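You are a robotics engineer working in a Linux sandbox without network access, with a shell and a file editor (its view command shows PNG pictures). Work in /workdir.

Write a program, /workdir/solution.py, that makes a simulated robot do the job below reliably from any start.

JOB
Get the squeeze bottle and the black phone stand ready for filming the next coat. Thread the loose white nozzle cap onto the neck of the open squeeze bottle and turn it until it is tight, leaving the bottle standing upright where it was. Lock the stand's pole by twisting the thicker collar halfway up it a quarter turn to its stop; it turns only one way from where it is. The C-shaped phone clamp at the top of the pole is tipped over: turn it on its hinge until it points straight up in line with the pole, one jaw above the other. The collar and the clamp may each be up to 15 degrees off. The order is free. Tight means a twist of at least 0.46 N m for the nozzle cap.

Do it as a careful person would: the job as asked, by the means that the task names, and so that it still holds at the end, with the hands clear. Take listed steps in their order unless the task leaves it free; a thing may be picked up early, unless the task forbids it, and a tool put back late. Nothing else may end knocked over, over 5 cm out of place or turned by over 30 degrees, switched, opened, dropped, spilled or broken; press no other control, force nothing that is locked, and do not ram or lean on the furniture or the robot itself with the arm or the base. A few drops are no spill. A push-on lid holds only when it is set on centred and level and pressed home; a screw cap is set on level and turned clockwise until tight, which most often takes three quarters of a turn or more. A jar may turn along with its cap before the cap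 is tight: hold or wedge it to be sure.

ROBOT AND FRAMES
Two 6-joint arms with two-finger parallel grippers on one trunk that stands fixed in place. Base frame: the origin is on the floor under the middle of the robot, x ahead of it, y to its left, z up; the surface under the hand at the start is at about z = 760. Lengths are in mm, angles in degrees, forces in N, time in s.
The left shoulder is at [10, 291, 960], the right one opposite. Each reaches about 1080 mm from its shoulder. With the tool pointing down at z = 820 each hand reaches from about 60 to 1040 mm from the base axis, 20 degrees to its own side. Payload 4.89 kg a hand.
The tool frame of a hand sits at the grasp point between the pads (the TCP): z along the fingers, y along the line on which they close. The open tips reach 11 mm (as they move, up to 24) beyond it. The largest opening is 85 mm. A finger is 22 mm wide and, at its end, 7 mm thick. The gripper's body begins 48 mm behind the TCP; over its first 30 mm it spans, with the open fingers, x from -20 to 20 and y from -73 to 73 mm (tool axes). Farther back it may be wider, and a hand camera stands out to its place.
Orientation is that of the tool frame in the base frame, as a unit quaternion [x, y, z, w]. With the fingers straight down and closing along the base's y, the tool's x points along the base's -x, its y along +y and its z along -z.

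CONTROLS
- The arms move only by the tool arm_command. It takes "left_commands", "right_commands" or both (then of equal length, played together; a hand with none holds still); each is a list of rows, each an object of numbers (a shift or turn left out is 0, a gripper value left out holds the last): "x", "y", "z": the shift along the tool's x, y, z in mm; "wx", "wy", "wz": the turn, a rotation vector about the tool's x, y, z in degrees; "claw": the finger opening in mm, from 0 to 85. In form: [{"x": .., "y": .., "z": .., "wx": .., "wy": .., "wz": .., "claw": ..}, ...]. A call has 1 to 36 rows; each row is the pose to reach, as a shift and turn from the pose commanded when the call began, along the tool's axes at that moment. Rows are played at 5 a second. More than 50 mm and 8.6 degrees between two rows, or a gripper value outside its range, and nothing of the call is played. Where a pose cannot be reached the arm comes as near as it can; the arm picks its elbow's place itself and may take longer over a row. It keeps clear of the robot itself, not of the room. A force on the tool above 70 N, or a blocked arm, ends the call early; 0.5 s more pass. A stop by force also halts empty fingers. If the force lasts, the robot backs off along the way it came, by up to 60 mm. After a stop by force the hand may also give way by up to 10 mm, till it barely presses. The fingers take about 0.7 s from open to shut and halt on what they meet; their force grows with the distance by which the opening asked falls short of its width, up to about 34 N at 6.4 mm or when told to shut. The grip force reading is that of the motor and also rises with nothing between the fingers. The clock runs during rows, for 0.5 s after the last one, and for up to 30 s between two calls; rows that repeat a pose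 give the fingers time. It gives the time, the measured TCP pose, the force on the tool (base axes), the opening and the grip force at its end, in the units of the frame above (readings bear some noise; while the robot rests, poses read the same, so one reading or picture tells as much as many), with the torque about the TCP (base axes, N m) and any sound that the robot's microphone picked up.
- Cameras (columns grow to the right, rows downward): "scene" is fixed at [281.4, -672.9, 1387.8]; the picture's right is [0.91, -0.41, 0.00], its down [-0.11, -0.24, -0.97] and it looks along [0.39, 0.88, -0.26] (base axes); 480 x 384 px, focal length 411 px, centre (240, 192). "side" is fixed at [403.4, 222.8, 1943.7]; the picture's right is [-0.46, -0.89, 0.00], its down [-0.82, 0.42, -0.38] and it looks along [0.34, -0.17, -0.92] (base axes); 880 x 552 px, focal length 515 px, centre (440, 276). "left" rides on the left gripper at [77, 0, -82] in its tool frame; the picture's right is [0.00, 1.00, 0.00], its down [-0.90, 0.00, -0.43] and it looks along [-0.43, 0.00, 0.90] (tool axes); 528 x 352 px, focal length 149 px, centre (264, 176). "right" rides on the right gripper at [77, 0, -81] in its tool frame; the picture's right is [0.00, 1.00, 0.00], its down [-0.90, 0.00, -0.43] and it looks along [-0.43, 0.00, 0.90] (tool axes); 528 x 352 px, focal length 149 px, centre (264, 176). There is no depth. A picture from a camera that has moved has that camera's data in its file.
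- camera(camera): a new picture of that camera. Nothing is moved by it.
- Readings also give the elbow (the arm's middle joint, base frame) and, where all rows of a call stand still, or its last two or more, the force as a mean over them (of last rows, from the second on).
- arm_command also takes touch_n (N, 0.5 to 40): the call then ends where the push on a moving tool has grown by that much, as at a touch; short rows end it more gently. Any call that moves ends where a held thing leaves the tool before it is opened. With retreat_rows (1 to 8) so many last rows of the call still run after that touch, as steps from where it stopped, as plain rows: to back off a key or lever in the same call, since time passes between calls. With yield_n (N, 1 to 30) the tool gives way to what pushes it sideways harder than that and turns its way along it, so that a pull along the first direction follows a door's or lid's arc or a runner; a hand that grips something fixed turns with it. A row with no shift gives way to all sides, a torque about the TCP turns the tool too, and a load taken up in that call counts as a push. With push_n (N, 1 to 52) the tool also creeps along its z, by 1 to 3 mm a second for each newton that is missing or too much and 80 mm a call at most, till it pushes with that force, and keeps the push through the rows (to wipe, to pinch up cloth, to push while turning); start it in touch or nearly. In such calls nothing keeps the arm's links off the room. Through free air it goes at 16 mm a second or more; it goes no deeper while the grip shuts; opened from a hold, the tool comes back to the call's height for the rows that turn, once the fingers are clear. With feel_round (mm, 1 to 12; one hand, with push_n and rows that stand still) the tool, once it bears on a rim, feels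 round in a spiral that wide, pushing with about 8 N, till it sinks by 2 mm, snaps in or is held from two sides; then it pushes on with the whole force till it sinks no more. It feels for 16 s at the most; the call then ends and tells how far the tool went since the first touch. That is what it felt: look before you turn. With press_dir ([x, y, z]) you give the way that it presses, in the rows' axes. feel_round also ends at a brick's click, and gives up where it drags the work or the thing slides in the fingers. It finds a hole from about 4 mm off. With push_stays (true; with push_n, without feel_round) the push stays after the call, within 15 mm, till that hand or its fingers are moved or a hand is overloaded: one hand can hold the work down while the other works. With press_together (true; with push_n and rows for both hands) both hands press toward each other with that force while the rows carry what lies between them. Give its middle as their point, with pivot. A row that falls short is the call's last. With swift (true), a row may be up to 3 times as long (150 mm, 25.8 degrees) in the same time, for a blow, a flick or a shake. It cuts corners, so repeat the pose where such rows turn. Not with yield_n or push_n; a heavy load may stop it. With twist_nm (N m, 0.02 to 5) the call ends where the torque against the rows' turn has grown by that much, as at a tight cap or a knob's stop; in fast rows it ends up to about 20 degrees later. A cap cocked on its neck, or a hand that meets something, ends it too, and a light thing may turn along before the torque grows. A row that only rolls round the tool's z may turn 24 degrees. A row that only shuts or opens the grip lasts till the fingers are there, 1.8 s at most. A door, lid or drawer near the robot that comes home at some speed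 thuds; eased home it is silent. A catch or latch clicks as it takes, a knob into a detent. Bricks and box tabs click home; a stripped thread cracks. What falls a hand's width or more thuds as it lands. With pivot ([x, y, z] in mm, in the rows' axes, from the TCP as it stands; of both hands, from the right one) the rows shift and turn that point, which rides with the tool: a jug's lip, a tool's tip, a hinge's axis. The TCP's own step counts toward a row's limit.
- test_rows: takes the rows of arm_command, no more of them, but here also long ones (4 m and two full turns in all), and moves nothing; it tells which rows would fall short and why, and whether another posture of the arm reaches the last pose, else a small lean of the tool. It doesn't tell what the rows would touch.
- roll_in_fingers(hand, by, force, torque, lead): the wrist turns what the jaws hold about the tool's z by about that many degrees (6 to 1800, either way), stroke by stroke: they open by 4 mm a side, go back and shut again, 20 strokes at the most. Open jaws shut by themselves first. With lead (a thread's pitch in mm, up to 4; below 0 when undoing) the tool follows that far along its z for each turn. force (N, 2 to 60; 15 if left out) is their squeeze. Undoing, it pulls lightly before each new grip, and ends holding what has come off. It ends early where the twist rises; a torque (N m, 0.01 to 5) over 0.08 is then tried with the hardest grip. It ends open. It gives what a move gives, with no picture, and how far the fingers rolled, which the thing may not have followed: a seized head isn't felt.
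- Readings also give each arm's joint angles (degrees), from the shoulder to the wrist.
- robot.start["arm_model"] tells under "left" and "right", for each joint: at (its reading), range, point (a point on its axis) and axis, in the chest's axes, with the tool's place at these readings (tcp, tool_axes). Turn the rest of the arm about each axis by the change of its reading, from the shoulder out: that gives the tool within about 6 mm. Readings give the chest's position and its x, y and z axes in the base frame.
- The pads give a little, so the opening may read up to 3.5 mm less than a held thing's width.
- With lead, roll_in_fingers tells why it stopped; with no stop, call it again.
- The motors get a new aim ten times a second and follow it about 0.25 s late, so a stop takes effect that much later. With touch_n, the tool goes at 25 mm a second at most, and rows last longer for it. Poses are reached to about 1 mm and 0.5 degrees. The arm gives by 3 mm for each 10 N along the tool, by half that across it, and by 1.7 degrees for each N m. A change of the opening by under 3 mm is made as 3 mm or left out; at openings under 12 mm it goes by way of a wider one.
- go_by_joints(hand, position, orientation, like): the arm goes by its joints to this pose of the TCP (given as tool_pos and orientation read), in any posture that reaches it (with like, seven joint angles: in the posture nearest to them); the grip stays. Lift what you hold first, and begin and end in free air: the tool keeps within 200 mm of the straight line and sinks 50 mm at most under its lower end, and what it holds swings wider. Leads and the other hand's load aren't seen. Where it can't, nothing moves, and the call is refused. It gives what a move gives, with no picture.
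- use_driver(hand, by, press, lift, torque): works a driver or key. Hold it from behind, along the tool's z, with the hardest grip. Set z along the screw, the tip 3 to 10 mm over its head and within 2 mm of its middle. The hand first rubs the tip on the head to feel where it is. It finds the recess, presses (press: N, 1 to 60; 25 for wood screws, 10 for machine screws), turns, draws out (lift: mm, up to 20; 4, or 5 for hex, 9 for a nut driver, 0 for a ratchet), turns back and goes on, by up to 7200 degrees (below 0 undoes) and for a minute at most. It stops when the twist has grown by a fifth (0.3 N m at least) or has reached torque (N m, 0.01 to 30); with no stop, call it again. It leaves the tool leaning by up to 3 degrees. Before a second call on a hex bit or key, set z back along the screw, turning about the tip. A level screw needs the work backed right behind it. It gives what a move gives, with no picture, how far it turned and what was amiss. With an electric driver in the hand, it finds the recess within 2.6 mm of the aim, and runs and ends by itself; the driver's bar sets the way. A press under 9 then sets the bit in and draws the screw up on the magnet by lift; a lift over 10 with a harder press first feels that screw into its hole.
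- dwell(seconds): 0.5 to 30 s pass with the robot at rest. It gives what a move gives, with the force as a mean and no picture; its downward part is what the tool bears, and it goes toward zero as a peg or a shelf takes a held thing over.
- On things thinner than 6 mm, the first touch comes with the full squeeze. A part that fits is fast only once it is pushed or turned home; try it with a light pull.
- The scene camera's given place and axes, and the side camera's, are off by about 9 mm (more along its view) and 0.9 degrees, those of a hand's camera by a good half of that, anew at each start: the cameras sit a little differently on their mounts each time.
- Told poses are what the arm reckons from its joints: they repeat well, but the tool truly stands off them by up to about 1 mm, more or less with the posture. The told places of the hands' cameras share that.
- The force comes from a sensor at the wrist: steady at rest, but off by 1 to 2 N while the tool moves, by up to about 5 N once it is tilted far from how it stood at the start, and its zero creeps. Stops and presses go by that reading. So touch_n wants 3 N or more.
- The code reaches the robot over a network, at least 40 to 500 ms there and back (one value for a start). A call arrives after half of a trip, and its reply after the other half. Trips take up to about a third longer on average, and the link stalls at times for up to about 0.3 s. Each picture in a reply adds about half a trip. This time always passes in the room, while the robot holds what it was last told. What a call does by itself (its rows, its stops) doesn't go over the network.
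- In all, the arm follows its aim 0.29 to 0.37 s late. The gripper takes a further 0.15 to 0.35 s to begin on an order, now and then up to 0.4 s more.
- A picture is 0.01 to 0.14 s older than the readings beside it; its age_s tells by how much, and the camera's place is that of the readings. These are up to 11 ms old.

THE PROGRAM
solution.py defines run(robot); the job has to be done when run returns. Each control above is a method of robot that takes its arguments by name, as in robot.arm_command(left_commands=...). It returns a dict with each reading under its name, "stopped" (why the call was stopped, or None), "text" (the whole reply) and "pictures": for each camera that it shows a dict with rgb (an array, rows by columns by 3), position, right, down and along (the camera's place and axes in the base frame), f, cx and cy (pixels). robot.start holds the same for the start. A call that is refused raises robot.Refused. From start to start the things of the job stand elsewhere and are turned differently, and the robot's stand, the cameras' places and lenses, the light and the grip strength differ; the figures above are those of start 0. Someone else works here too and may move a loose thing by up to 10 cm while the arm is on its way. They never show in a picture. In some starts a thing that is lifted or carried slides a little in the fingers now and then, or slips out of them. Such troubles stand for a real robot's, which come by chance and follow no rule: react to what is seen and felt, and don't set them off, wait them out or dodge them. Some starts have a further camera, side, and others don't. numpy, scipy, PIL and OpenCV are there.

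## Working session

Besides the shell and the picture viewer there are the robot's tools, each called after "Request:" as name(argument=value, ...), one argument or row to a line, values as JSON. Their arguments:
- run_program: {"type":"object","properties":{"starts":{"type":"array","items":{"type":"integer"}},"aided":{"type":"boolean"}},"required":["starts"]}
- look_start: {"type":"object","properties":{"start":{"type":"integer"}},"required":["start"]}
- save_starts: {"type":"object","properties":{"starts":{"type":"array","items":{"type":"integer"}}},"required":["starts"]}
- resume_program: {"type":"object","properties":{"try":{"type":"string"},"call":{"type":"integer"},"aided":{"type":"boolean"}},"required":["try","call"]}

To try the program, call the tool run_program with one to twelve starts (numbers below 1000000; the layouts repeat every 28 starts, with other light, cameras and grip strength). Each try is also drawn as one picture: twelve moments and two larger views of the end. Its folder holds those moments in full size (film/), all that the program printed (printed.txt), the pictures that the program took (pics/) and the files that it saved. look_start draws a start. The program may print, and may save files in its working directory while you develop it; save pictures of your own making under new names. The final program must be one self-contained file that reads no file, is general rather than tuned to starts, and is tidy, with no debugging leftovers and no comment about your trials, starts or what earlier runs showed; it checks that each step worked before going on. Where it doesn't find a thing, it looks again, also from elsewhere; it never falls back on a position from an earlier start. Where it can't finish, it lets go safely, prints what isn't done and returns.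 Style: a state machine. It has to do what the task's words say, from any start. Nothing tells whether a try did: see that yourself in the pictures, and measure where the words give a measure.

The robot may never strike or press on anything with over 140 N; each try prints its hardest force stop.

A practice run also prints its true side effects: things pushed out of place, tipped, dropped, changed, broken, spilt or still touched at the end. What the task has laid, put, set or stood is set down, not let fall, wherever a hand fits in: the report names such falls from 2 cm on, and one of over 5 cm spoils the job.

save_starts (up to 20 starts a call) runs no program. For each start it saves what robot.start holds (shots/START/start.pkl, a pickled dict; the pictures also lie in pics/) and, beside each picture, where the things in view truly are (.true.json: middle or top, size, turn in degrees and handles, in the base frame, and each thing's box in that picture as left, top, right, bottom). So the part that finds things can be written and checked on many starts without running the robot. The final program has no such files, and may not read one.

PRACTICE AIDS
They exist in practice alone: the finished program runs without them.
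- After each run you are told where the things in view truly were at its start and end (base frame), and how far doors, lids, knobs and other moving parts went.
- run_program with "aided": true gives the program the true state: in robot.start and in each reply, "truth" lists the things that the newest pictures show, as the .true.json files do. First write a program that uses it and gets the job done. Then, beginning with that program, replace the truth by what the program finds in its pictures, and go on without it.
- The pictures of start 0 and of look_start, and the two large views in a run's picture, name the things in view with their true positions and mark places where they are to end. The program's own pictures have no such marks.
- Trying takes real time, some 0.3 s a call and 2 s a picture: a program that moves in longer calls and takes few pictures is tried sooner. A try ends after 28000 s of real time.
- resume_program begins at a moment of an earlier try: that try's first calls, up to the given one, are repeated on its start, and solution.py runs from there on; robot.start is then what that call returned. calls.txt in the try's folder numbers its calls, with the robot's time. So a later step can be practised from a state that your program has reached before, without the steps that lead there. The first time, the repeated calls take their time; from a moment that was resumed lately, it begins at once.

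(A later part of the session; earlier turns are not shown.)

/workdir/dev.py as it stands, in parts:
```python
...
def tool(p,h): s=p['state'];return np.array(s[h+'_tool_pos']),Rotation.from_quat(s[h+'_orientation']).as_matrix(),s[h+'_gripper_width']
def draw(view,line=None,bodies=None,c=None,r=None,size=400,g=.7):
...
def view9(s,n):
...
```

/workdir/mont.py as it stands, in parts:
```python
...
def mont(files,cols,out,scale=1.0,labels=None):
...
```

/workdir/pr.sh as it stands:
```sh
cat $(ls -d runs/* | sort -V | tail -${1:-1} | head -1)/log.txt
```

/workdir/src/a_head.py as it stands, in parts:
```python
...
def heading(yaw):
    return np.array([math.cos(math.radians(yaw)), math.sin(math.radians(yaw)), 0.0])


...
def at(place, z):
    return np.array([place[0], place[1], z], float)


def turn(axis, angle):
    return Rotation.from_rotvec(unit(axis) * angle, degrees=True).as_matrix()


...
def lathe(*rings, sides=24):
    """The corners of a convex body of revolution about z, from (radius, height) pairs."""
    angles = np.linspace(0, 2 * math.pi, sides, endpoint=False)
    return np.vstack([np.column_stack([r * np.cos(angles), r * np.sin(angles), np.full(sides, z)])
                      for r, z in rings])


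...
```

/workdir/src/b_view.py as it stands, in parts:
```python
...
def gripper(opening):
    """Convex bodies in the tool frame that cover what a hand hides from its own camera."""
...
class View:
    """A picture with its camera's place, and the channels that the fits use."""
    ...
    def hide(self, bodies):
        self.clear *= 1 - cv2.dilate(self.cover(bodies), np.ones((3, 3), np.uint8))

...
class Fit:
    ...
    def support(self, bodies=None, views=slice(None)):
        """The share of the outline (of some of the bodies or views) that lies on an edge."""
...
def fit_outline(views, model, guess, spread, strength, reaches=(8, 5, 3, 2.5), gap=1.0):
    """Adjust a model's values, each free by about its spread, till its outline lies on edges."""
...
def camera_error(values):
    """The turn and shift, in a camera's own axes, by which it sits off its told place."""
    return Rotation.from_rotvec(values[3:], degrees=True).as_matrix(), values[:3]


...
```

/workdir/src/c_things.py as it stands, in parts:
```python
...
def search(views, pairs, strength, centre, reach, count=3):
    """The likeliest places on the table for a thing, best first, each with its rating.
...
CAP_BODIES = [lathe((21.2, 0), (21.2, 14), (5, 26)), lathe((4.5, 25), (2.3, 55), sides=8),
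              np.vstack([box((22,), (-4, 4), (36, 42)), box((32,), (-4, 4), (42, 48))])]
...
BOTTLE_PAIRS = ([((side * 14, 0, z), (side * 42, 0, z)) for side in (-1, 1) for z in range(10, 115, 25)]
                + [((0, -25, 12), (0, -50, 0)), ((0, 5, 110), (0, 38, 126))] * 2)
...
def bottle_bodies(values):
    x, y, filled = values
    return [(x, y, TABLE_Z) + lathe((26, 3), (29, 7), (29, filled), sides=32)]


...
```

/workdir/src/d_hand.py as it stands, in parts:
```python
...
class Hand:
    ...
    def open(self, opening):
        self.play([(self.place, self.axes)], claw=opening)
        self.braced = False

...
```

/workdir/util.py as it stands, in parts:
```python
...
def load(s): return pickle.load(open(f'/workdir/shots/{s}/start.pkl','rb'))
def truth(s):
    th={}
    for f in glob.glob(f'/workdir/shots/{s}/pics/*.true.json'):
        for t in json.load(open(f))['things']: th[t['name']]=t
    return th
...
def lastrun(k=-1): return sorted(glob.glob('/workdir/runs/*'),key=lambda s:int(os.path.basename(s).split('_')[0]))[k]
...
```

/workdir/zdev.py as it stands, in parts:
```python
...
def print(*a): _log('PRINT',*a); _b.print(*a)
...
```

```bash
cd /workdir && sh pr.sh | cut -c1-260
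```

```text
   1 l 3.4 [449.2,259.6,1100.7] F [-1,0.1,-0.8] T [0,-0.13,0.01] w 85.1 0.1 q [-8,-35,0,140,147,70,-21] | o [0.1,-0.4,0.6] 0.0 85.1 
PIC 01_l_CAL [([595,129,842],-55,0)] [([862,53,971],90.0),([859,53,1186],80.0)]
FIND fit_mount [-0.3 -4.5 -6.1 -0.  -0.1 -0.2] 0.84 [] 0.1s
   3 r 6.9 [449.8,-199.4,1099.7] F [1.4,0.9,3.2] T [-0.21,0.45,0.03] w 85.1 0.0 q [0,-29,0,138,150,69,-22] | o [-0.2,0.6,-0.2] -0.08 85.1 
PIC 02_r_CAL [([595,129,842],-55,0)] [([862,53,971],90.0),([859,53,1186],80.0)]
FIND fit_mount [-1.2  0.   2.1 -0.   0.   0.2] 0.87 [] 0.1s
   5 r 10.9 [450.1,-219.7,1100] F [3.2,3,3.8] T [-0.17,0.53,-0.06] w 85.1 0.1 q [-19,-33,0,140,18,-41,0] | o [0,0.5,0] -0.06 85.1 
STATE find_cap
   6 r 12.6 [449.6,-220.1,1020] F [2.8,3.3,4.5] T [-0.21,0.61,-0.13] w 85.1 0.1 q [-19,-24,0,150,35,-40,0] | o [0.5,0.3,-0.2] -0.07 85.1 
   7 r 14.2 [450.4,-219.7,1099.8] F [2.9,4.4,3.8] T [-0.15,0.52,-0.29] w 85.1 0.1 q [-19,-33,0,140,17,-41,0] | o [0.6,0.3,-0.5] -0.06 85.1 
   8 l 15.3 [449.4,259.8,1100.7] F [0.6,0.3,-0.3] T [-0.01,0.06,-0.06] w 85.1 0.1 q [-8,-35,0,140,147,70,-21] | o [3,4.3,3.6] -0.27 85.1 
   9 l 17.0 [449.7,260.1,1019.2] F [-0.8,0.4,-0.1] T [-0.01,-0.05,-0.01] w 85.1 0.0 q [-8,-27,0,150,165,70,-21] | o [2.9,4.3,3.7] -0.28 85.1 
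   10 l 19.6 [490.1,39.8,1020.9] F [0.2,0.6,0.1] T [-0.09,0.04,0.01] w 85.1 0.1 q [28,11,0,96,107,90,28] | o [2.8,3.6,4.4] -0.19 85.1 
PIC 03_l_find_cap [([450,50,784],-90,0),([595,129,842],-55,0)] [([862,53,971],90.0),([859,53,1186],80.0)]
FIND find_cap (array([449.2, 50.8,760. ]),75.0)  [1,0.38,0.39] 0.4s
STATE pick_cap
   12 l 23.1 [495.5,97.2,890.4] F [-0.5,0.1,0.4] T [-0.01,-0.07,0] w 85.1 0.1 q [22,16,0,112,127,90,68] | o [3,2.9,4.7] -0.09 85.1 
PIC 04_l_pick_cap [([450,50,784],-90,0),([595,129,842],-55,0)] [([862,53,971],90.0),([859,53,1186],80.0)]
FIND find_cap (array([449.3, 48.3,760. ]),75.0)  [1,0.27,0.09] 0.0s
   14 l 25.5 [449.2,47.8,839.4] F [-0.4,-0.3,-0.4] T [0.07,-0.04,0.01] w 85.1 0.1 q [29,20,0,115,135,90,104] | o [2.9,3,4.7] -0.1 85.1 
PIC 05_l_pick_cap [([450,50,784],-90,0),([595,129,842],-55,0)] [([862,53,971],90.0),([859,53,1186],80.0)]
FIND find_cap (array([450.2, 47.2,760. ]),75.0)  [0.96,0.19,0.06] 0.0s
   16 l 27.3 [449.4,47.9,839.5] F [-0.2,-0.4,-0.4] T [0.08,-0.02,0] w 66.4 0.0 q [29,20,0,115,135,90,104] | o [3.1,3.1,4.7] -0.11 85.1 
   17 l 30.9 [450.4,47,784.8] F [-0.6,-0.3,0.5] T [0.05,-0.07,0] w 66.4 0.1 q [29,26,0,117,143,90,104] | o [3,2.9,4.3] -0.09 85.1 
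   18 l 33.2 [450.4,47,784.8] F [0,-0.6,0.3] T [0.1,0.02,0.02] w 43.1 43.2 q [29,26,0,117,143,90,104] | o [3.1,3,4.5] -0.09 85.1 
STATE lift_cap
PIC 06_l_lift_cap [([451,50,784],-90,0),([595,129,842],-55,0)] [([862,53,971],90.0),([859,53,1186],80.0)]
FIND find_hold Hold(foot=array([-1. ,-0. ,24.6]),tilt=np.float64(2.400240160349957))  [0.82,0.83,0.84,0.83,0.82] 0.1s
   20 l 37.0 [449.9,48,1009.5] F [-0.2,0.2,-0.8] T [-0.01,-0.04,0] w 43.1 43.8 q [29,7,0,102,109,90,104] | o [3,3,4.4] -0.1 85.1 
   21 l 41.1 [420.4,460.1,1008.4] F [-0.1,-0.7,-0.3] T [0.12,-0.02,0] w 42.0 38.7 q [-28,-19,0,126,106,90,62] | o [3.1,3.2,3.8] -0.12 85.1 
PIC 07_l_lift_cap [([420,462,1009],-91,2),([595,129,842],-55,0)] [([862,53,971],90.0),([859,53,1186],80.0)]
FIND find_hold Hold(foot=array([ 0.7,-0. ,24.8]),tilt=np.float64(11.699136439633357))  [0.73,0.73,0.71,0.73,0.74] 0.1s
STATE find_bottle
   23 r 43.2 [449.8,-220.1,1020] F [2.8,3.4,4.4] T [-0.2,0.6,-0.14] w 85.1 0.0 q [-19,-24,0,150,35,-41,0] | o [-0.4,-0.9,-0.3] 0.01 42.0 
   24 r 45.9 [450.4,-20,1020.6] F [3.1,2.9,4.3] T [-0.32,0.6,-0.03] w 85.1 0.1 q [29,-1,0,126,25,-84,-1] | o [-0.4,-0.4,-0.1] 0.0 42.0 
PIC 08_r_find_bottle [([420,462,1009],-91,2),([595,129,842],-55,0)] [([862,53,971],90.0),([859,53,1186],80.0)]
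FIND find_bottle [596.  131.8 760. ]  [0.76,0.4,0] 0.5s
STATE hold_bottle
   26 r 48.6 [465.9,57.3,979.7] F [2.6,2.8,4.9] T [-0.24,0.64,-0.09] w 85.1 0.1 q [42,16,0,121,47,-102,0] | o [-0.6,-0.6,-0.4] 0.01 42.0 
PIC 09_r_hold_bottle [([420,463,1009],-91,2),([595,129,842],-55,0)] [([862,53,971],90.0),([859,53,1186],80.0)]
FIND find_bottle [614.8 141.9 760. ]  [0.79,0.36,0] 0.0s
FIND find_bottle [614.9 142.3 760. ]  [0.81] 0.0s
   28 r 51.1 [485.7,67.3,850.9] F [3.2,3.7,4.5] T [-0.19,0.6,-0.14] w 85.1 0.1 q [41,35,0,121,66,-101,0] | o [-0.6,-0.7,-0.5] 0.0 42.0 
PIC 10_r_hold_bottle [([420,462,1009],-91,2),([595,129,842],-55,0)] [([862,53,971],90.0),([859,53,1186],80.0)]
FIND find_bottle [595.6 130.2 760. ]  [0.86,0.85,0.2] 0.0s
   30 r 53.6 [484.5,66.7,979.2] F [3.4,3.5,3.8] T [-0.16,0.52,-0.14] w 85.1 0.0 q [41,18,0,118,46,-101,0] | o [-0.5,-0.6,-0.2] 0.0 42.0 
STATE hold_bottle
   31 r 54.8 [465.9,55.2,980.1] F [2.7,3.3,4.2] T [-0.19,0.58,-0.15] w 85.1 0.0 q [42,16,0,122,47,-102,0] | o [0.2,0.1,-0.6] 0.01 42.0 
PIC 11_r_hold_bottle [([420,462,1009],-91,2),([595,129,842],-55,0)] [([862,53,971],90.0),([859,53,1186],80.0)]
FIND find_bottle [615.4 142.3 760. ]  [0.62,0.29,0] 0.0s
FIND find_bottle [615.4 142.6 760. ]  [0.59] 0.0s
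   33 r 57.3 [485.8,68.6,850.2] F [2.5,3.7,3.8] T [-0.16,0.5,-0.21] w 85.1 0.1 q [42,35,0,121,66,-102,0] | o [0.5,-0.1,-0.5] 0.0 42.0 
PIC 12_r_hold_bottle [([420,462,1009],-91,2),([595,129,842],-55,0)] [([862,53,971],90.0),([859,53,1186],80.0)]
FIND find_bottle [609.1 139.7 760. ]  [0.67,0.46,0.19] 0.0s
FIND find_bottle [595.  130.5 760. ]  [0.69] 0.0s
   35 r 59.1 [521.4,87.7,850] F [2.2,3.8,4.7] T [-0.24,0.63,-0.25] w 85.1 0.2 q [40,38,0,115,62,-100,0] | o [0.2,-0.3,-0.3] 0.01 42.0 
PIC 13_r_hold_bottle [([420,462,1009],-91,2),([595,129,842],-55,0)] [([862,53,971],90.0),([859,53,1186],80.0)]
FIND find_bottle [594.4 129.8 760. ]  [0.85,0.42,0.07] 0.1s
FIND find_bottle [594.8 130.1 760. ]  [0.83] 0.0s
   37 r 64.5 [594,130.5,849.9] F [3,2.7,3.8] T [-0.16,0.51,-0.06] w 85.1 0.0 q [38,44,0,101,54,-98,0] | o [0.4,-0.2,-0.6] 0.01 42.0 
   38 r 66.8 [594.3,130.6,850] F [3,2.9,4.3] T [-0.16,0.59,-0.14] w 60.5 43.4 q [38,44,0,101,54,-98,0] | o [0.4,0,-0.7] 0.02 42.0 
PIC 14_r_hold_bottle [([420,462,1009],-91,2),([595,130,843],-54,0)] [([862,53,971],90.0),([859,53,1186],80.0)]
STATE seat_cap
   40 l 71.0 [594,125.2,1003.1] F [0,0.5,0] T [-0.08,-0.01,0.02] w 42.0 38.9 q [21,20,0,87,103,101,111] | o [2.5,3.7,4.6] -0.19 60.5 
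PIC 15_l_seat_cap [([594,128,1004],-91,10),([595,130,842],-54,0)] [([862,53,971],90.0),([859,53,1186],80.0)]
FIND find_hold Hold(foot=array([ 0.4,-0. ,27.8]),tilt=np.float64(17.860608429310858))  [0.76,0.76,0.89,0.76,0.72] 0.1s
   42 l 73.3 [593.3,123.9,961.4] F [0.5,0.5,0.4] T [-0.09,0.06,0.05] w 42.0 39.0 q [23,24,0,88,104,106,114] | o [2.3,3.6,4.5] -0.22 60.5 
PIC 16_l_seat_cap [([593,126,962],-91,16),([595,130,843],-54,0)] [([862,53,971],90.0),([859,53,1186],80.0)]
FIND find_hold Hold(foot=array([-1.7,-0. ,33.5]),tilt=np.float64(20.332385852178515))  [0.73,0.72,0.84,0.73,0.69] 0.1s
PIC 17_r_seat_cap [([593,126,962],-91,16),([595,130,843],-54,0)] [([862,53,971],90.0),([859,53,1186],80.0)]
   45 l 75.5 [595.1,117.5,959.9] F [0.6,-0.3,0] T [0.04,0.07,0.03] w 42.0 38.8 q [24,25,0,86,103,108,116] | o [2.5,3.4,4.7] -0.19 60.5 
   46 l 79.0 [595.2,117.5,942.2] F [0.7,0.6,1.5] T [-0.04,0.09,0.05] w 42.0 38.9 q [24,26,0,87,105,108,116] | o [2.3,3.2,4.7] -0.23 60.5 ["stopped in row 14 (left hand): the force on the tool changed by as much as was asked; the commanded pose now lies on the 
STATE screw_cap
   47 l 84.4 [595,141.6,941.2] F [-1.9,-7.8,6.3] T [0.01,-0.18,0.13] w 42.0 38.8 q [6,16,0,105,124,70,-83] | o [3.2,9,4.7] -0.22 60.5 
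STATE screw_cap
STATE regrip_cap
   48 l 86.8 [595.3,140.7,941] F [-0.7,-1.2,-0.6] T [0.14,-0.05,0.02] w 56.0 0.2 q [6,16,0,105,124,70,-84] | o [2.1,4.5,5.4] -0.19 60.5 
   49 l 88.6 [594.5,143.6,993.5] F [-0.8,-0.8,-1.3] T [0.05,-0.09,0.03] w 56.0 0.0 q [6,13,0,101,116,70,-84] | o [2.1,4,5.1] -0.18 60.5 
   50 l 94.1 [596.4,112.3,993.6] F [0.4,0.1,-0.2] T [0,0.03,0.03] w 56.0 0.0 q [25,24,0,82,98,109,116] | o [2.3,4.9,5] -0.26 60.5 
   51 l 95.9 [595.4,128.7,984.9] F [-0.9,-0.4,-1] T [0.07,-0.11,0] w 56.0 0.1 q [16,18,0,93,110,90,106] | o [2.5,3.8,4.9] -0.26 60.5 
   52 l 99.3 [594.6,127.8,935.2] F [-0.1,-0.2,0.3] T [0.03,-0.01,-0.01] w 56.0 0.0 q [16,20,0,98,118,90,106] | o [2.6,4.3,5] -0.28 60.5 
   53 l 101.6 [595,127.5,935.6] F [-0.2,-0.4,2.7] T [0.06,-0.02,0.01] w 42.0 43.1 q [16,20,0,98,118,90,106] | o [2.3,3.9,4.5] -0.26 60.5 
STATE screw_cap
   54 l 107.0 [595.8,129.2,933.9] F [-1.4,5.9,3.7] T [0.27,-0.25,0] w 42.0 42.8 q [16,20,0,97,118,90,-74] | o [5.2,-0.6,5.5] -0.16 60.5 
STATE screw_cap
STATE regrip_cap
   55 l 109.6 [595.6,129.9,933.9] F [-0.4,-0.3,-0.1] T [0.06,-0.05,0.02] w 55.7 0.0 q [16,20,0,98,118,90,-74] | o [3,2.3,3.6] -0.05 60.5 
   56 l 111.4 [595.5,127.1,987.8] F [-0.3,0.1,-0.6] T [0.01,-0.03,-0.01] w 55.7 0.0 q [16,17,0,93,110,90,-74] | o [3.1,2.3,3.5] -0.03 60.5 
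   57 l 116.9 [596.6,132,987.4] F [0.5,0,-0.2] T [0,0.08,0.03] w 55.7 0.1 q [16,17,0,93,110,91,106] | o [2.7,2.7,3.5] -0.04 60.5 
   58 l 118.2 [595.8,129.1,984.2] F [-0.3,-0.2,0.2] T [0.03,-0.02,0.01] w 55.7 0.1 q [16,18,0,93,110,90,106] | o [3,2.3,3.5] -0.03 60.5 
   59 l 121.5 [595.7,129.2,933.5] F [-0.4,-0.8,0.4] T [0.11,-0.06,0] w 55.7 0.0 q [16,20,0,97,117,90,106] | o [2.9,2.4,3.4] -0.03 60.5 
   60 l 123.8 [595.3,129.3,933.5] F [-1,0.3,0.2] T [-0.04,-0.02,0.02] w 42.0 43.3 q [16,20,0,97,117,90,106] | o [3.9,2.9,3.6] -0.1 60.5 
STATE screw_cap
   61 l 129.0 [595,129.5,932.2] F [-0.1,-0.4,-0.3] T [0.13,0.1,-0.36] w 42.0 42.5 q [16,20,0,98,119,91,-54] | o [3.4,2.5,5.2] 0.31 60.5 ['stopped in row 23 (left hand): the torque grew by the amount asked; the commanded pose is now the measured one']
STATE tighten_cap
   62 l 130.6 [595.1,129.2,932.1] F [-0.7,-0.1,0.3] T [-0.08,-0.07,0.35] w 42.0 43.5 q [16,20,0,98,119,90,-56] | o [3.2,2.8,4] -0.44 60.5 
   63 l 132.2 [595.1,129.3,932.1] F [-0.9,-0.4,-0.1] T [0.04,-0.08,0.49] w 42.0 43.6 q [16,20,0,98,119,90,-60] | o [3,2.3,4.1] -0.56 60.5 
   64 l 133.9 [595.1,129.4,932.1] F [-0.1,-1,0.9] T [0.09,-0.04,0.62] w 42.0 43.7 q [16,20,0,98,119,90,-64] | o [2.9,3.3,4] -0.67 60.5 
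   65 l 135.6 [595.1,129.3,932.1] F [0.2,-0.5,0] T [0.01,0.07,0.74] w 42.0 42.9 q [16,20,0,98,119,90,-68] | o [3.2,3.2,4.1] -0.73 60.5 
PRINT The cap is tight: 0.71 N m after 534 degrees,3.7 mm down.
STATE release_bottle
   66 l 137.0 [595.1,129.3,932.1] F [0.2,-0.6,0] T [0.1,0.03,0] w 55.7 0.1 q [16,20,0,98,119,90,-69] | o [1.9,3.5,4.1] -0.08 60.5 
   67 l 139.4 [594.9,129.5,1030.1] F [0,-0.2,-1.1] T [0.02,0,-0.01] w 55.7 0.1 q [16,15,0,90,106,90,-69] | o [2.3,3.6,4.1] -0.09 60.5 
   68 r 140.9 [594.4,130.5,849.9] F [2.8,3.1,4] T [-0.18,0.54,-0.1] w 85.1 0.0 q [39,44,0,101,54,-99,0] | o [-0.1,0.2,-0.8] -0.01 55.7 
   69 r 143.4 [508,81.3,849.8] F [3.1,3.9,4.4] T [-0.19,0.58,-0.19] w 85.1 0.1 q [41,37,0,117,64,-101,0] | o [-0.1,-0.1,-0.8] -0.01 55.7 
   70 r 145.8 [507.9,81.4,1020.1] F [3.2,2.5,4] T [-0.17,0.55,-0.02] w 85.1 0.1 q [41,17,0,112,39,-101,0] | o [-0.2,-0.1,-1] -0.01 55.7 
   71 r 149.3 [451,-219.5,1100] F [2.7,3.2,4.3] T [-0.19,0.58,-0.13] w 85.1 0.2 q [-19,-32,0,140,17,-40,0] | o [-0.1,-0.1,-0.8] -0.01 55.7 
STATE face_stand
   72 l 153.1 [450.7,379.9,1199.7] F [-0.1,-0.7,-0.5] T [0.11,0,0] w 85.1 0.1 q [-14,-16,0,95,79,90,-14] | o [3,3.3,3.9] -0.12 85.1 
   73 l 156.3 [520.3,339.9,1180.3] F [-0.3,-0.8,-3] T [-0.16,-0.3,0.13] w 85.1 0.1 q [-41,-24,0,124,10,-19,0] | o [2.6,3.5,4.1] -0.17 85.1 
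STATE find_stand
   74 r 158.6 [560.1,-130.6,1130.8] F [2.4,2.7,4.4] T [-0.21,0.61,-0.1] w 85.1 0.1 q [7,-7,0,120,23,-67,0] | o [-0.3,-1.1,-2.9] 0.16 85.1 
PIC 18_r_find_stand [([595,130,935],97,0),([595,130,842],-55,0)] [([862,53,971],90.0),([859,53,1186],80.0)]
FIND find_pole [870.6  58.1  -0.1   0.7   0.    0. ]  [0.99,0.69,0.25] 0.5s
STATE view_stand
   76 r 161.8 [741.9,-95.2,1122.1] F [2.6,4.6,4.3] T [-0.35,0.44,-0.1] w 85.1 0.0 q [0,22,0,88,20,-40,0] | o [0.2,-0.8,-2.5] 0.09 85.1 
   77 l 164.7 [714.8,213.7,1140.9] F [-1,-1.6,-3.3] T [-0.28,-0.26,0.23] w 85.1 0.0 q [-12,13,0,96,20,-33,0] | o [2.6,3.5,4.2] 0.01 85.1 
PIC 19_r_view_stand [([595,130,935],97,0),([595,130,842],-55,0)] [([862,53,971],90.0),([859,53,1186],80.0)]
PIC 20_l_view_stand [([595,130,935],97,0),([595,130,842],-55,0)] [([862,53,971],90.0),([859,53,1186],80.0)]
FIND find_pole [861.   52.6  -1.4  -0.2   0.    0. ]  [0.81,0.16,0.22] 0.1s
FIND find_clamp [861.   52.6  -1.5  -0.3   1.3  78.1]  [] 1.1s
STATE hold_collar
   80 r 168.5 [777.9,-66.7,1022.1] F [2.5,3.3,5.3] T [-0.63,0.56,0.04] w 85.1 0.1 q [3,37,0,71,-5,-40,-19] | o [-0.8,-1.1,-3.3] 0.18 85.1 
   81 r 169.8 [778.4,-65.9,1021.8] F [1.7,3.9,5.6] T [-0.68,0.55,-0.09] w 85.1 0.0 q [3,37,0,71,-5,-40,-18] | o [-1.4,-1.1,-3.1] 0.25 85.1 
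PIC 21_r_hold_collar [([595,130,935],97,0),([595,130,842],-55,0)] [([862,53,971],90.0),([859,53,1186],80.0)]
FIND find_pole [862.   55.7  -1.2  -0.1   0.    0. ]  [0.99,0.42,0.99] 0.1s
   83 r 171.9 [818.8,-6.9,1002.5] F [2,2.7,4.7] T [-0.55,0.5,0.04] w 85.1 0.1 q [8,46,0,58,-8,-44,-16] | o [-0.9,-1.4,-3.1] 0.21 85.1 
PIC 22_r_hold_collar [([595,130,935],97,0),([595,130,842],-55,0)] [([862,53,971],90.0),([859,53,1186],80.0)]
FIND find_pole [861.4  55.3  -1.3  -0.2   0.    0. ]  [0.89,0.29,0.12] 0.2s
   85 r 176.9 [861.7,53,982.5] F [2.5,3.1,4.8] T [-0.58,0.51,0.06] w 85.1 0.0 q [12,57,0,40,-13,-49,-13] | o [-0.8,-1.3,-3.1] 0.19 85.1 
   86 r 178.9 [861.4,53.1,982.7] F [1.3,3.2,5.1] T [-0.67,0.47,0.01] w 34.7 43.9 q [12,57,0,40,-12,-49,-13] | o [-0.9,-1.4,-2.9] 0.21 85.1 
STATE hold_clamp
   87 l 182.6 [828.1,132.9,1180] F [-1.3,-1.5,-4] T [-0.42,-0.25,0.28] w 85.1 0.1 q [-3,29,0,74,27,-37,91] | o [-0.2,2.7,5.8] -0.13 34.7 
   88 l 187.6 [882.4,65.5,1192.5] F [-0.8,-2,-3.3] T [-0.36,-0.2,0.26] w 62.4 0.1 q [3,39,0,56,17,-43,88] | o [1.2,3.9,5.1] -0.03 34.4 
   89 l 189.3 [882.3,65.6,1192.2] F [-0.4,-1.3,-3.9] T [-0.33,-0.2,-0.16] w 38.1 42.1 q [3,39,0,56,17,-43,88] | o [1.8,3.9,5.2] 0.06 34.4 
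STATE raise_clamp
   90 l 195.8 [852.8,64.4,1214.2] F [6.5,-3.7,-7.4] T [-1.42,0.75,0.12] w 38.1 42.1 q [2,53,0,59,111,-39,83] | o [-6.8,2,6] 0.03 34.4 
STATE lock_collar
   91 r 200.3 [859.7,52.3,983.4] F [-3.4,3.3,5.6] T [-0.56,0.42,-0.03] w 34.4 44.4 q [23,51,0,52,-1,-93,1] | o [4.4,-4.9,-8.2] -0.01 38.1 
   92 r 202.8 [859.6,52.6,983.4] F [2.2,2.4,3.6] T [-0.17,0.59,-0.14] w 59.6 0.0 q [23,51,0,52,-1,-93,1] | o [0.9,-3.7,-5.6] 0.13 38.1 
   93 r 205.1 [860.3,51.6,983.4] F [2.6,3.7,4.3] T [-0.52,0.49,0.02] w 59.6 0.2 q [12,57,0,41,-12,-49,-14] | o [1.2,-3.9,-6.7] 0.09 38.1 
   94 r 206.8 [859.3,52.6,983.1] F [-0.4,4.1,4.6] T [-0.67,0.43,-0.01] w 34.7 43.9 q [12,57,0,41,-12,-49,-14] | o [2.8,-4.3,-7] 0.14 38.1 
STATE lock_collar
   95 r 212.1 [859.4,52.5,983] F [-3.4,1.7,3.9] T [-0.34,0.37,-0.02] w 34.7 43.6 q [23,51,0,52,-1,-92,1] | o [3.9,-4.1,-7.4] 0.11 38.1 
   96 r 214.4 [859.2,52.4,983] F [2,2.1,4] T [-0.18,0.61,-0.11] w 59.9 0.0 q [23,51,0,52,-1,-92,1] | o [0.8,-3.6,-7.9] 0.14 38.1 
   97 r 216.7 [861,52.8,982.6] F [3.3,2.6,4.9] T [-0.55,0.55,0.17] w 59.9 0.1 q [12,57,0,40,-13,-49,-14] | o [1.2,-3.6,-7.6] 0.12 38.1 
   98 r 218.4 [860.2,53.4,982.6] F [-0.5,4.6,4.8] T [-0.56,0.43,0.02] w 34.7 43.7 q [12,57,0,40,-13,-49,-14] | o [2.6,-4.3,-7.2] 0.11 38.1 
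STATE lock_collar
   99 r 222.5 [860.7,53,982.4] F [2.3,3.5,4.3] T [-0.19,0.4,-0.19] w 34.7 43.6 q [18,50,0,53,-2,-75,-4] | o [2.2,-3.6,-7.4] 0.0 37.5 ['stopped in row 13 (right hand): the torque grew by the amount asked; the commanded pose is now the measured one']
STATE release_stand
   100 r 224.0 [860.7,53.1,982.3] F [2.6,2.5,4] T [-0.31,0.59,-0.04] w 61.9 0.1 q [18,50,0,53,-2,-75,-4] | o [2.7,-3.8,-5.3] 0.0 37.5 
   101 l 225.4 [853.2,64.5,1213.4] F [0,-3.7,-5.9] T [-0.92,0.1,0.02] w 62.7 0.0 q [2,54,0,59,112,-38,84] | o [2.3,2.4,4.1] -0.04 61.9 
   102 r 227.7 [787.5,4.5,1005.7] F [2.1,2.9,3.5] T [-0.28,0.51,-0.1] w 61.9 0.1 q [16,37,0,74,5,-73,-5] | o [0.4,-3.8,-6.1] -0.02 62.7 
   103 l 230.0 [855.3,134.8,1157.5] F [-0.7,-4.2,-5.5] T [-0.93,0.17,0.11] w 62.7 0.0 q [-3,57,0,63,126,-39,92] | o [2.1,2.7,3.7] -0.1 61.9 
STATE view_stand
   104 r 232.2 [732.8,-100.7,1120.6] F [3.1,4.6,4.9] T [-0.41,0.51,-0.05] w 84.8 0.0 q [0,21,0,90,20,-40,0] | o [-0.4,-3.7,-5.5] 0.06 62.7 
   105 l 235.3 [705.8,208.9,1141] F [-0.8,-0.8,-3.2] T [-0.25,-0.25,0.15] w 85.1 0.1 q [-12,12,0,98,21,-33,0] | o [2.3,4.9,4.8] -0.15 84.8 
PIC 23_r_view_stand [([595,130,935],97,0),([595,130,842],-55,0)] [([861,52,971],0.8),([858,52,1188],0.0)]
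PIC 24_l_view_stand [([595,130,935],97,0),([595,130,842],-55,0)] [([861,52,971],0.8),([858,52,1188],0.0)]
FIND find_pole [860.6  52.3  -1.5  -0.1   0.    0. ]  [0.83,0.19,0.15] 0.1s
FIND find_clamp [860.7  52.4  -1.5  -0.1  -4.1   0.7]  [] 1.1s
PRINT The collar is at its stop after 91 degrees,and the clamp is 1 degrees off the pole.
```

View /workdir/runs/011_start2/film.png

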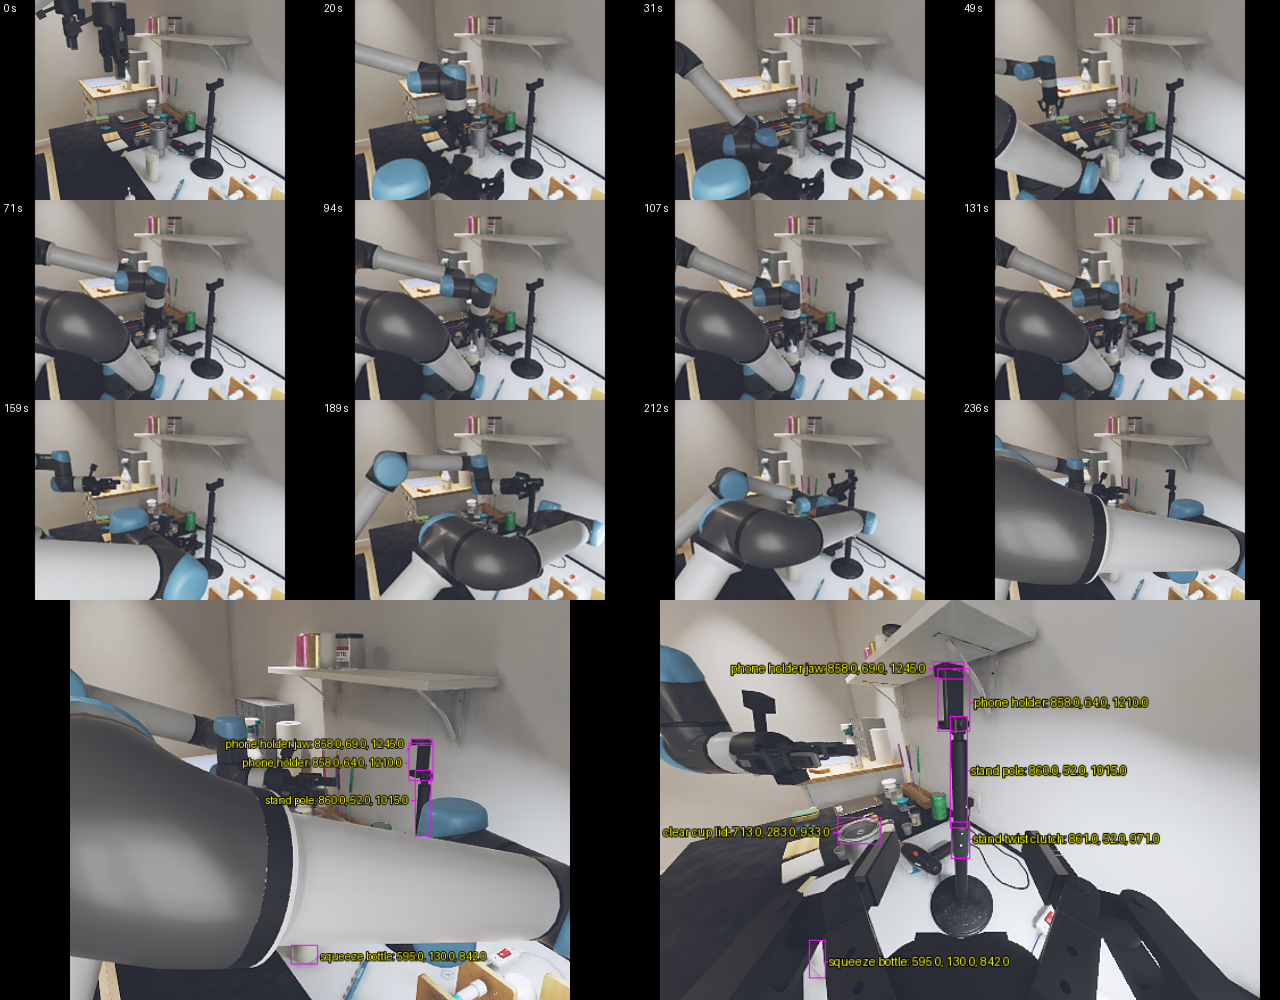

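```bash
cd /workdir && cat >> dev.py <<'E'
def vw(f):
    p=pickle.load(open(f,'rb'));H={'l':'left','r':'right'}[os.path.basename(f).split('_')[1]]
    v=View(p);tw,sh=camera_error(p['mount']);v.origin=v.origin+v.axes@sh;v.axes=v.axes@tw
    P,R,w=tool(p,H);v.hide([P+b@R.T for b in gripper(w)]);v.truth=p['truth'];v.tool=(P,R,w);v.name=f;return v
def fl(run,pat): return sorted(glob.glob(f'{run}/{pat}.pkl'))
E
cat > t1.py <<'E'
from dev import *
r=lastrun();ims=[]
H=[(-1,24.6,2.4),(.7,24.8,11.7),(.4,27.8,17.9),(-1.7,33.5,20.3)]
for f,h in zip(fl(r,'*l_lift*')+fl(r,'*l_seat*'),H):
    v=vw(f);P,R,w=v.tool
    for hh in (h,(-1.5,24.5,0)):
        ax=turn((0,1,0),180+hh[2]);b=[P+((hh[0],0,hh[1])+x@ax.T)@R.T for x in CAP_BODIES]
        ims.append(draw(v,bodies=b,c=(264,235),r=60,size=400,g=1))
for f in fl(r,'*r_hold_bottle')[:2]+fl(r,'*r_hold_bottle')[-2:]:
    v=vw(f);ims.append(draw(v,bodies=bottle_bodies((595,129,112)),c=(264,220),r=110,size=400,g=1))
mont(ims,4,'v/a.png')
E
python t1.py
```

```text
(no output)
```

View /workdir/v/a.png

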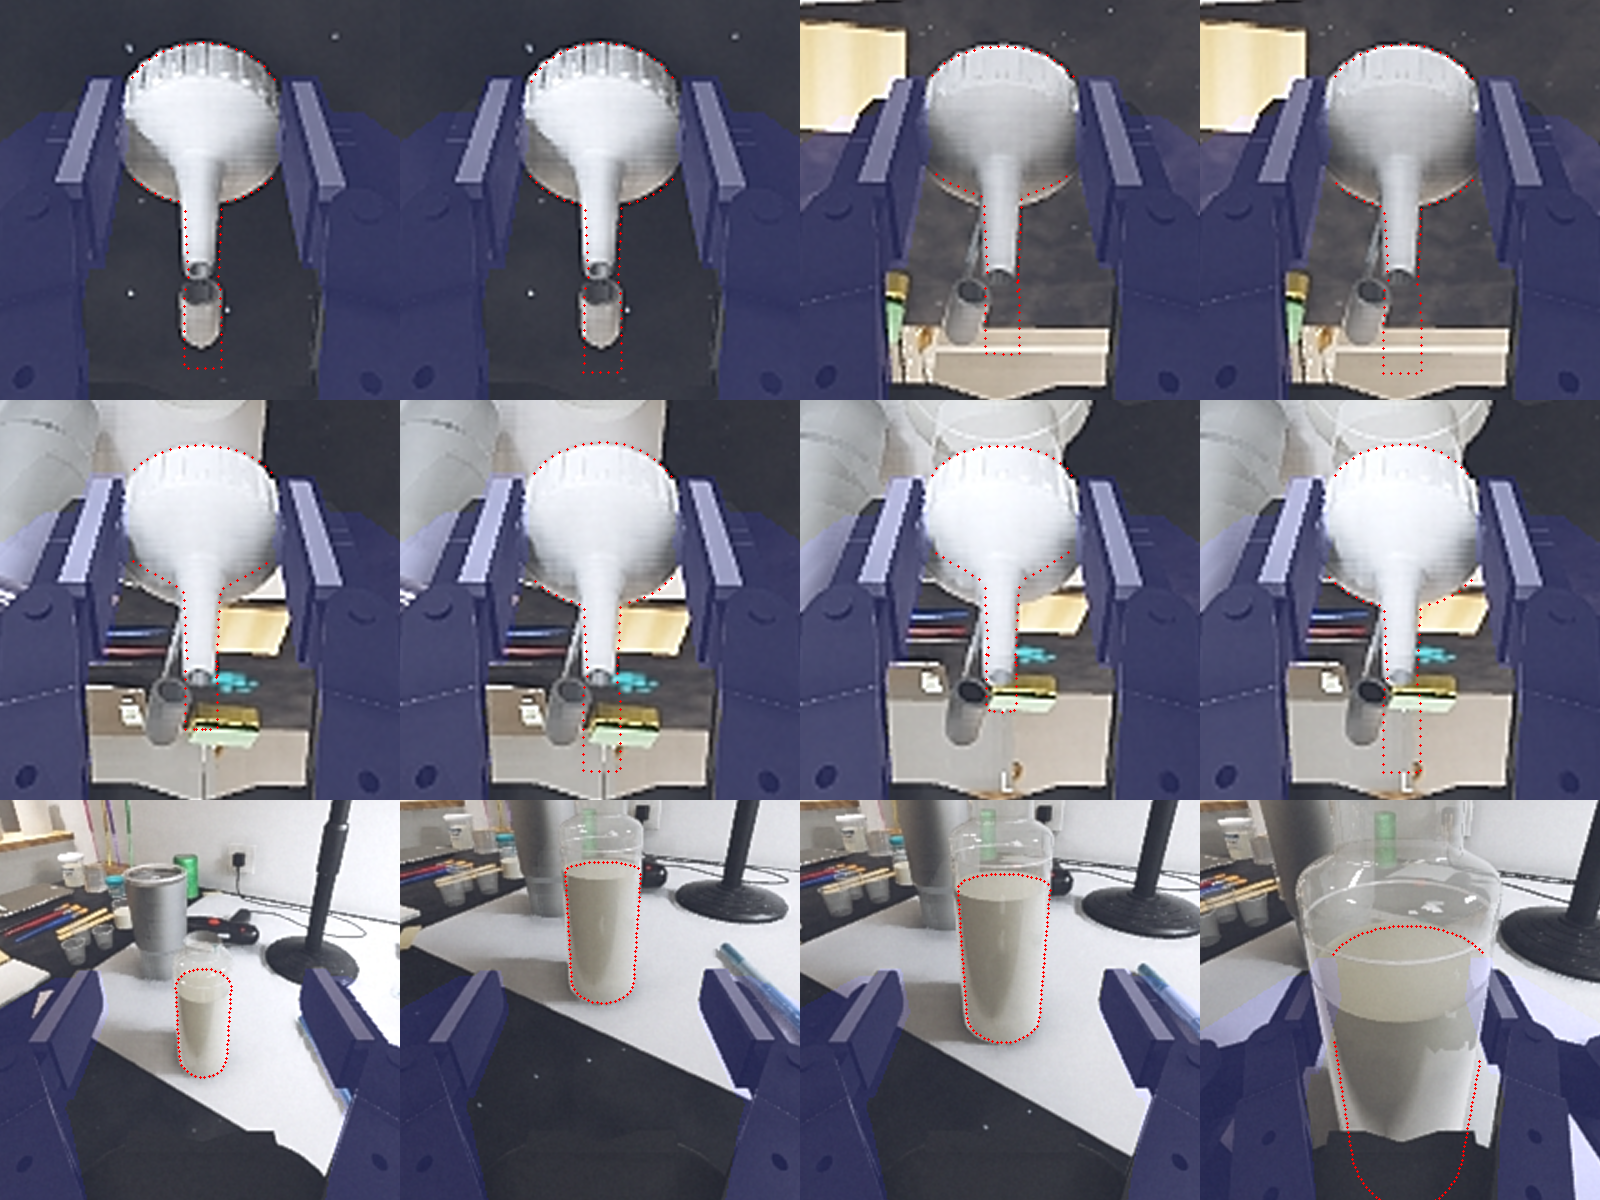

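```bash
cd /workdir && cat > t6.py <<'E'
from dev import *
sets=[[view9(s,n) for n in('r_bot1','r_bot2','r_bot4')] for s in(1,3,7,12,14,18)]
f=fl('runs/011_start2','*r_hold_bottle');sets+=[[vw(f[i]) for i in(0,3,5)],[vw(f[i]) for i in(2,4,5)]]
A=np.array([heading(30)[:2],heading(120)[:2]])
for sp in (.1,.3,1):
  print(sp)
  for vs in sets:
    o=[]
    for use in ([0],[1],[2],[0,1],[0,1,2]):
        V=[vs[i] for i in use][::-1];B=np.array(V[0].truth['squeeze bottle']['centre'][:2])
        g=search(V,BOTTLE_PAIRS,cream_edge,B+2,60,1)[0][0] if use!=[2] else B+2
        ft=fit_outline(V,bottle_bodies,(*g[:2],112),(15,15,sp),cream_edge,gap=2)
        o.append('%5.1f %5.1f %5.1f %.2f'%(*(A@(ft.values[:2]-B)),ft.values[2],ft.support()))
    print(' | '.join(o))
E
python t6.py
```

```text
0.1
  5.0   1.2 112.0 0.66 |  -1.4   1.3 112.0 0.70 |   3.4   0.8 112.0 0.33 |   5.2   1.6 112.0 0.66 |  21.8   3.4 112.0 0.32
 -1.8   1.9 112.0 0.54 |  -2.9  -0.3 112.0 0.62 |   1.7   0.9 112.0 0.29 |  -2.6  -0.3 112.0 0.57 |   1.3  -0.1 112.0 0.41
 -0.4   0.2 112.0 0.87 |  -2.9  -0.4 112.0 0.92 |   1.6   0.5 112.0 0.43 |  -2.6  -0.3 112.0 0.89 |   0.6   0.1 112.1 0.62
 -1.1  -2.5 112.0 0.90 |  -3.0  -0.9 112.0 0.83 |   1.0   1.6 112.0 0.43 |  -2.6  -1.2 112.0 0.82 |  17.7   1.1 112.0 0.24
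  1.1  -1.0 112.0 0.88 |  -2.4  -1.3 112.0 0.79 |   0.9   0.1 112.0 0.34 |  -1.7  -1.2 112.0 0.81 |  19.8   3.5 112.0 0.24
  7.4   4.0 112.0 0.87 |   0.8   2.1 112.0 0.60 |   5.8   2.1 112.0 0.31 |   4.3   3.0 112.0 0.63 |   4.4   4.4 112.0 0.48
  4.2  -0.5 112.0 0.52 |  25.8   3.2 112.0 0.57 |   5.6   1.3 112.0 0.39 |   1.4   1.2 112.0 0.60 |  23.6   1.5 112.0 0.48
  3.8  -1.1 112.0 0.47 |   6.8   1.5 112.0 0.67 |   5.6   1.3 112.0 0.39 |   0.9   1.1 112.0 0.64 |  23.3   3.4 112.0 0.33
0.3
  5.0   1.2 112.0 0.66 |  -1.3   1.3 112.1 0.72 |   3.2   1.0 112.1 0.33 |   4.2   1.5 112.2 0.69 |  22.7   3.6 112.1 0.33
 -1.8   1.9 112.0 0.54 |  -2.8  -0.4 111.9 0.62 |   1.7   1.1 112.0 0.29 |  -2.6  -0.2 112.0 0.55 |   0.5   0.1 112.2 0.41
 -0.4   0.1 112.1 0.88 |  -2.9  -0.4 112.2 0.93 |   1.2   1.0 112.1 0.44 |  -2.6  -0.3 112.2 0.90 |  -1.0   0.0 112.7 0.70
 -1.1  -2.5 112.1 0.92 |  -3.1  -0.9 112.2 0.85 |   0.6   1.4 112.2 0.45 |  -2.6  -1.2 112.2 0.82 |  17.7   1.1 111.9 0.25
  1.1  -1.0 112.1 0.88 |  -2.3  -1.3 112.3 0.85 |   1.0   0.2 112.0 0.34 |  -1.6  -1.3 112.4 0.84 |  19.8   3.5 111.9 0.24
  7.3   4.0 112.1 0.87 |   0.8   2.1 112.1 0.60 |   5.7   2.1 112.0 0.31 |   4.7   2.9 112.3 0.63 |   3.9   4.2 112.4 0.50
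  3.9  -0.7 112.0 0.54 |  25.8   3.2 112.0 0.57 |   5.7   1.3 112.0 0.38 |   1.4   1.3 112.2 0.60 |  23.6   1.4 111.9 0.47
  3.8  -1.1 112.0 0.47 |   6.4   1.5 112.2 0.67 |   5.7   1.3 112.0 0.38 |   0.8   1.1 112.3 0.64 |  23.3   3.3 111.7 0.33
1
  4.6   1.3 112.1 0.68 |  -1.5   1.3 113.7 0.76 |  -1.4   0.8 114.0 0.39 |   1.3   1.4 113.5 0.72 |   7.1   1.8 110.6 0.50
 -1.8   1.9 111.9 0.53 |  -2.8  -0.3 111.8 0.64 |   2.4   1.2 111.6 0.29 |  -2.6  -0.2 111.9 0.57 |  -1.9  -0.0 113.5 0.44
 -0.6   0.2 112.6 0.92 |  -2.9  -0.4 112.8 0.90 |  -1.0   0.6 113.2 0.47 |  -2.7  -0.3 113.0 0.88 |  -2.7  -0.1 113.9 0.73
 -1.3  -2.6 112.8 0.95 |  -3.2  -0.9 112.9 0.85 |  -2.2   0.5 113.9 0.45 |  -2.7  -1.2 113.0 0.83 |   3.7  -0.5 111.1 0.49
  0.5  -0.7 112.7 0.86 |  -2.6  -1.4 113.7 0.85 |   1.2   0.2 111.9 0.33 |  -2.1  -1.2 113.8 0.85 |  19.8   3.5 109.7 0.29
  6.4   3.9 112.7 0.87 |   1.0   2.2 114.6 0.75 |   0.8   2.8 114.1 0.37 |   2.7   2.5 114.5 0.77 |   0.8   3.6 114.5 0.58
  5.7  -0.3 111.8 0.48 |  25.8   3.2 112.1 0.57 |  -0.8   2.3 114.6 0.34 |   1.4   1.1 113.6 0.62 |  23.5   1.7 111.1 0.49
  4.9  -0.9 112.0 0.43 |   0.1   1.1 114.2 0.85 |  -0.8   2.3 114.6 0.34 |   0.5   1.0 114.5 0.72 |  23.4   2.9 110.4 0.38
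```

```bash
cd /workdir && cat > t6.py <<'E'
from dev import *
sets=[[view9(s,n) for n in('r_bot1','r_bot2','r_bot4')] for s in(1,3,7,12,14,18)]
f=fl('runs/011_start2','*r_hold_bottle');sets+=[[vw(f[i]) for i in(0,3,5)],[vw(f[i]) for i in(2,4,5)]]
def wall(v): return [at(v,760)+b for b in (lathe((27,1),(30.5,5),(30.5,134),(27,142),(18,148),sides=32),lathe((17.5,148),(17.5,163)))]
ims=[]
for vs in [sets[i] for i in(0,1,3,4,5,7)]:
    for v in vs[1:]:
        B=v.truth['squeeze bottle']['centre']
        g=v.rgb.mean(2);v.rgb=np.dstack([np.clip(128+6*(cv2.GaussianBlur(g,(0,0),.6)-cv2.GaussianBlur(g,(0,0),3)),0,255)]*3)
        ims.append(draw(v,bodies=wall(B),size=470,g=1))
mont(ims,4,'v/a.png')
E
python t6.py
```

```text
(no output)
```

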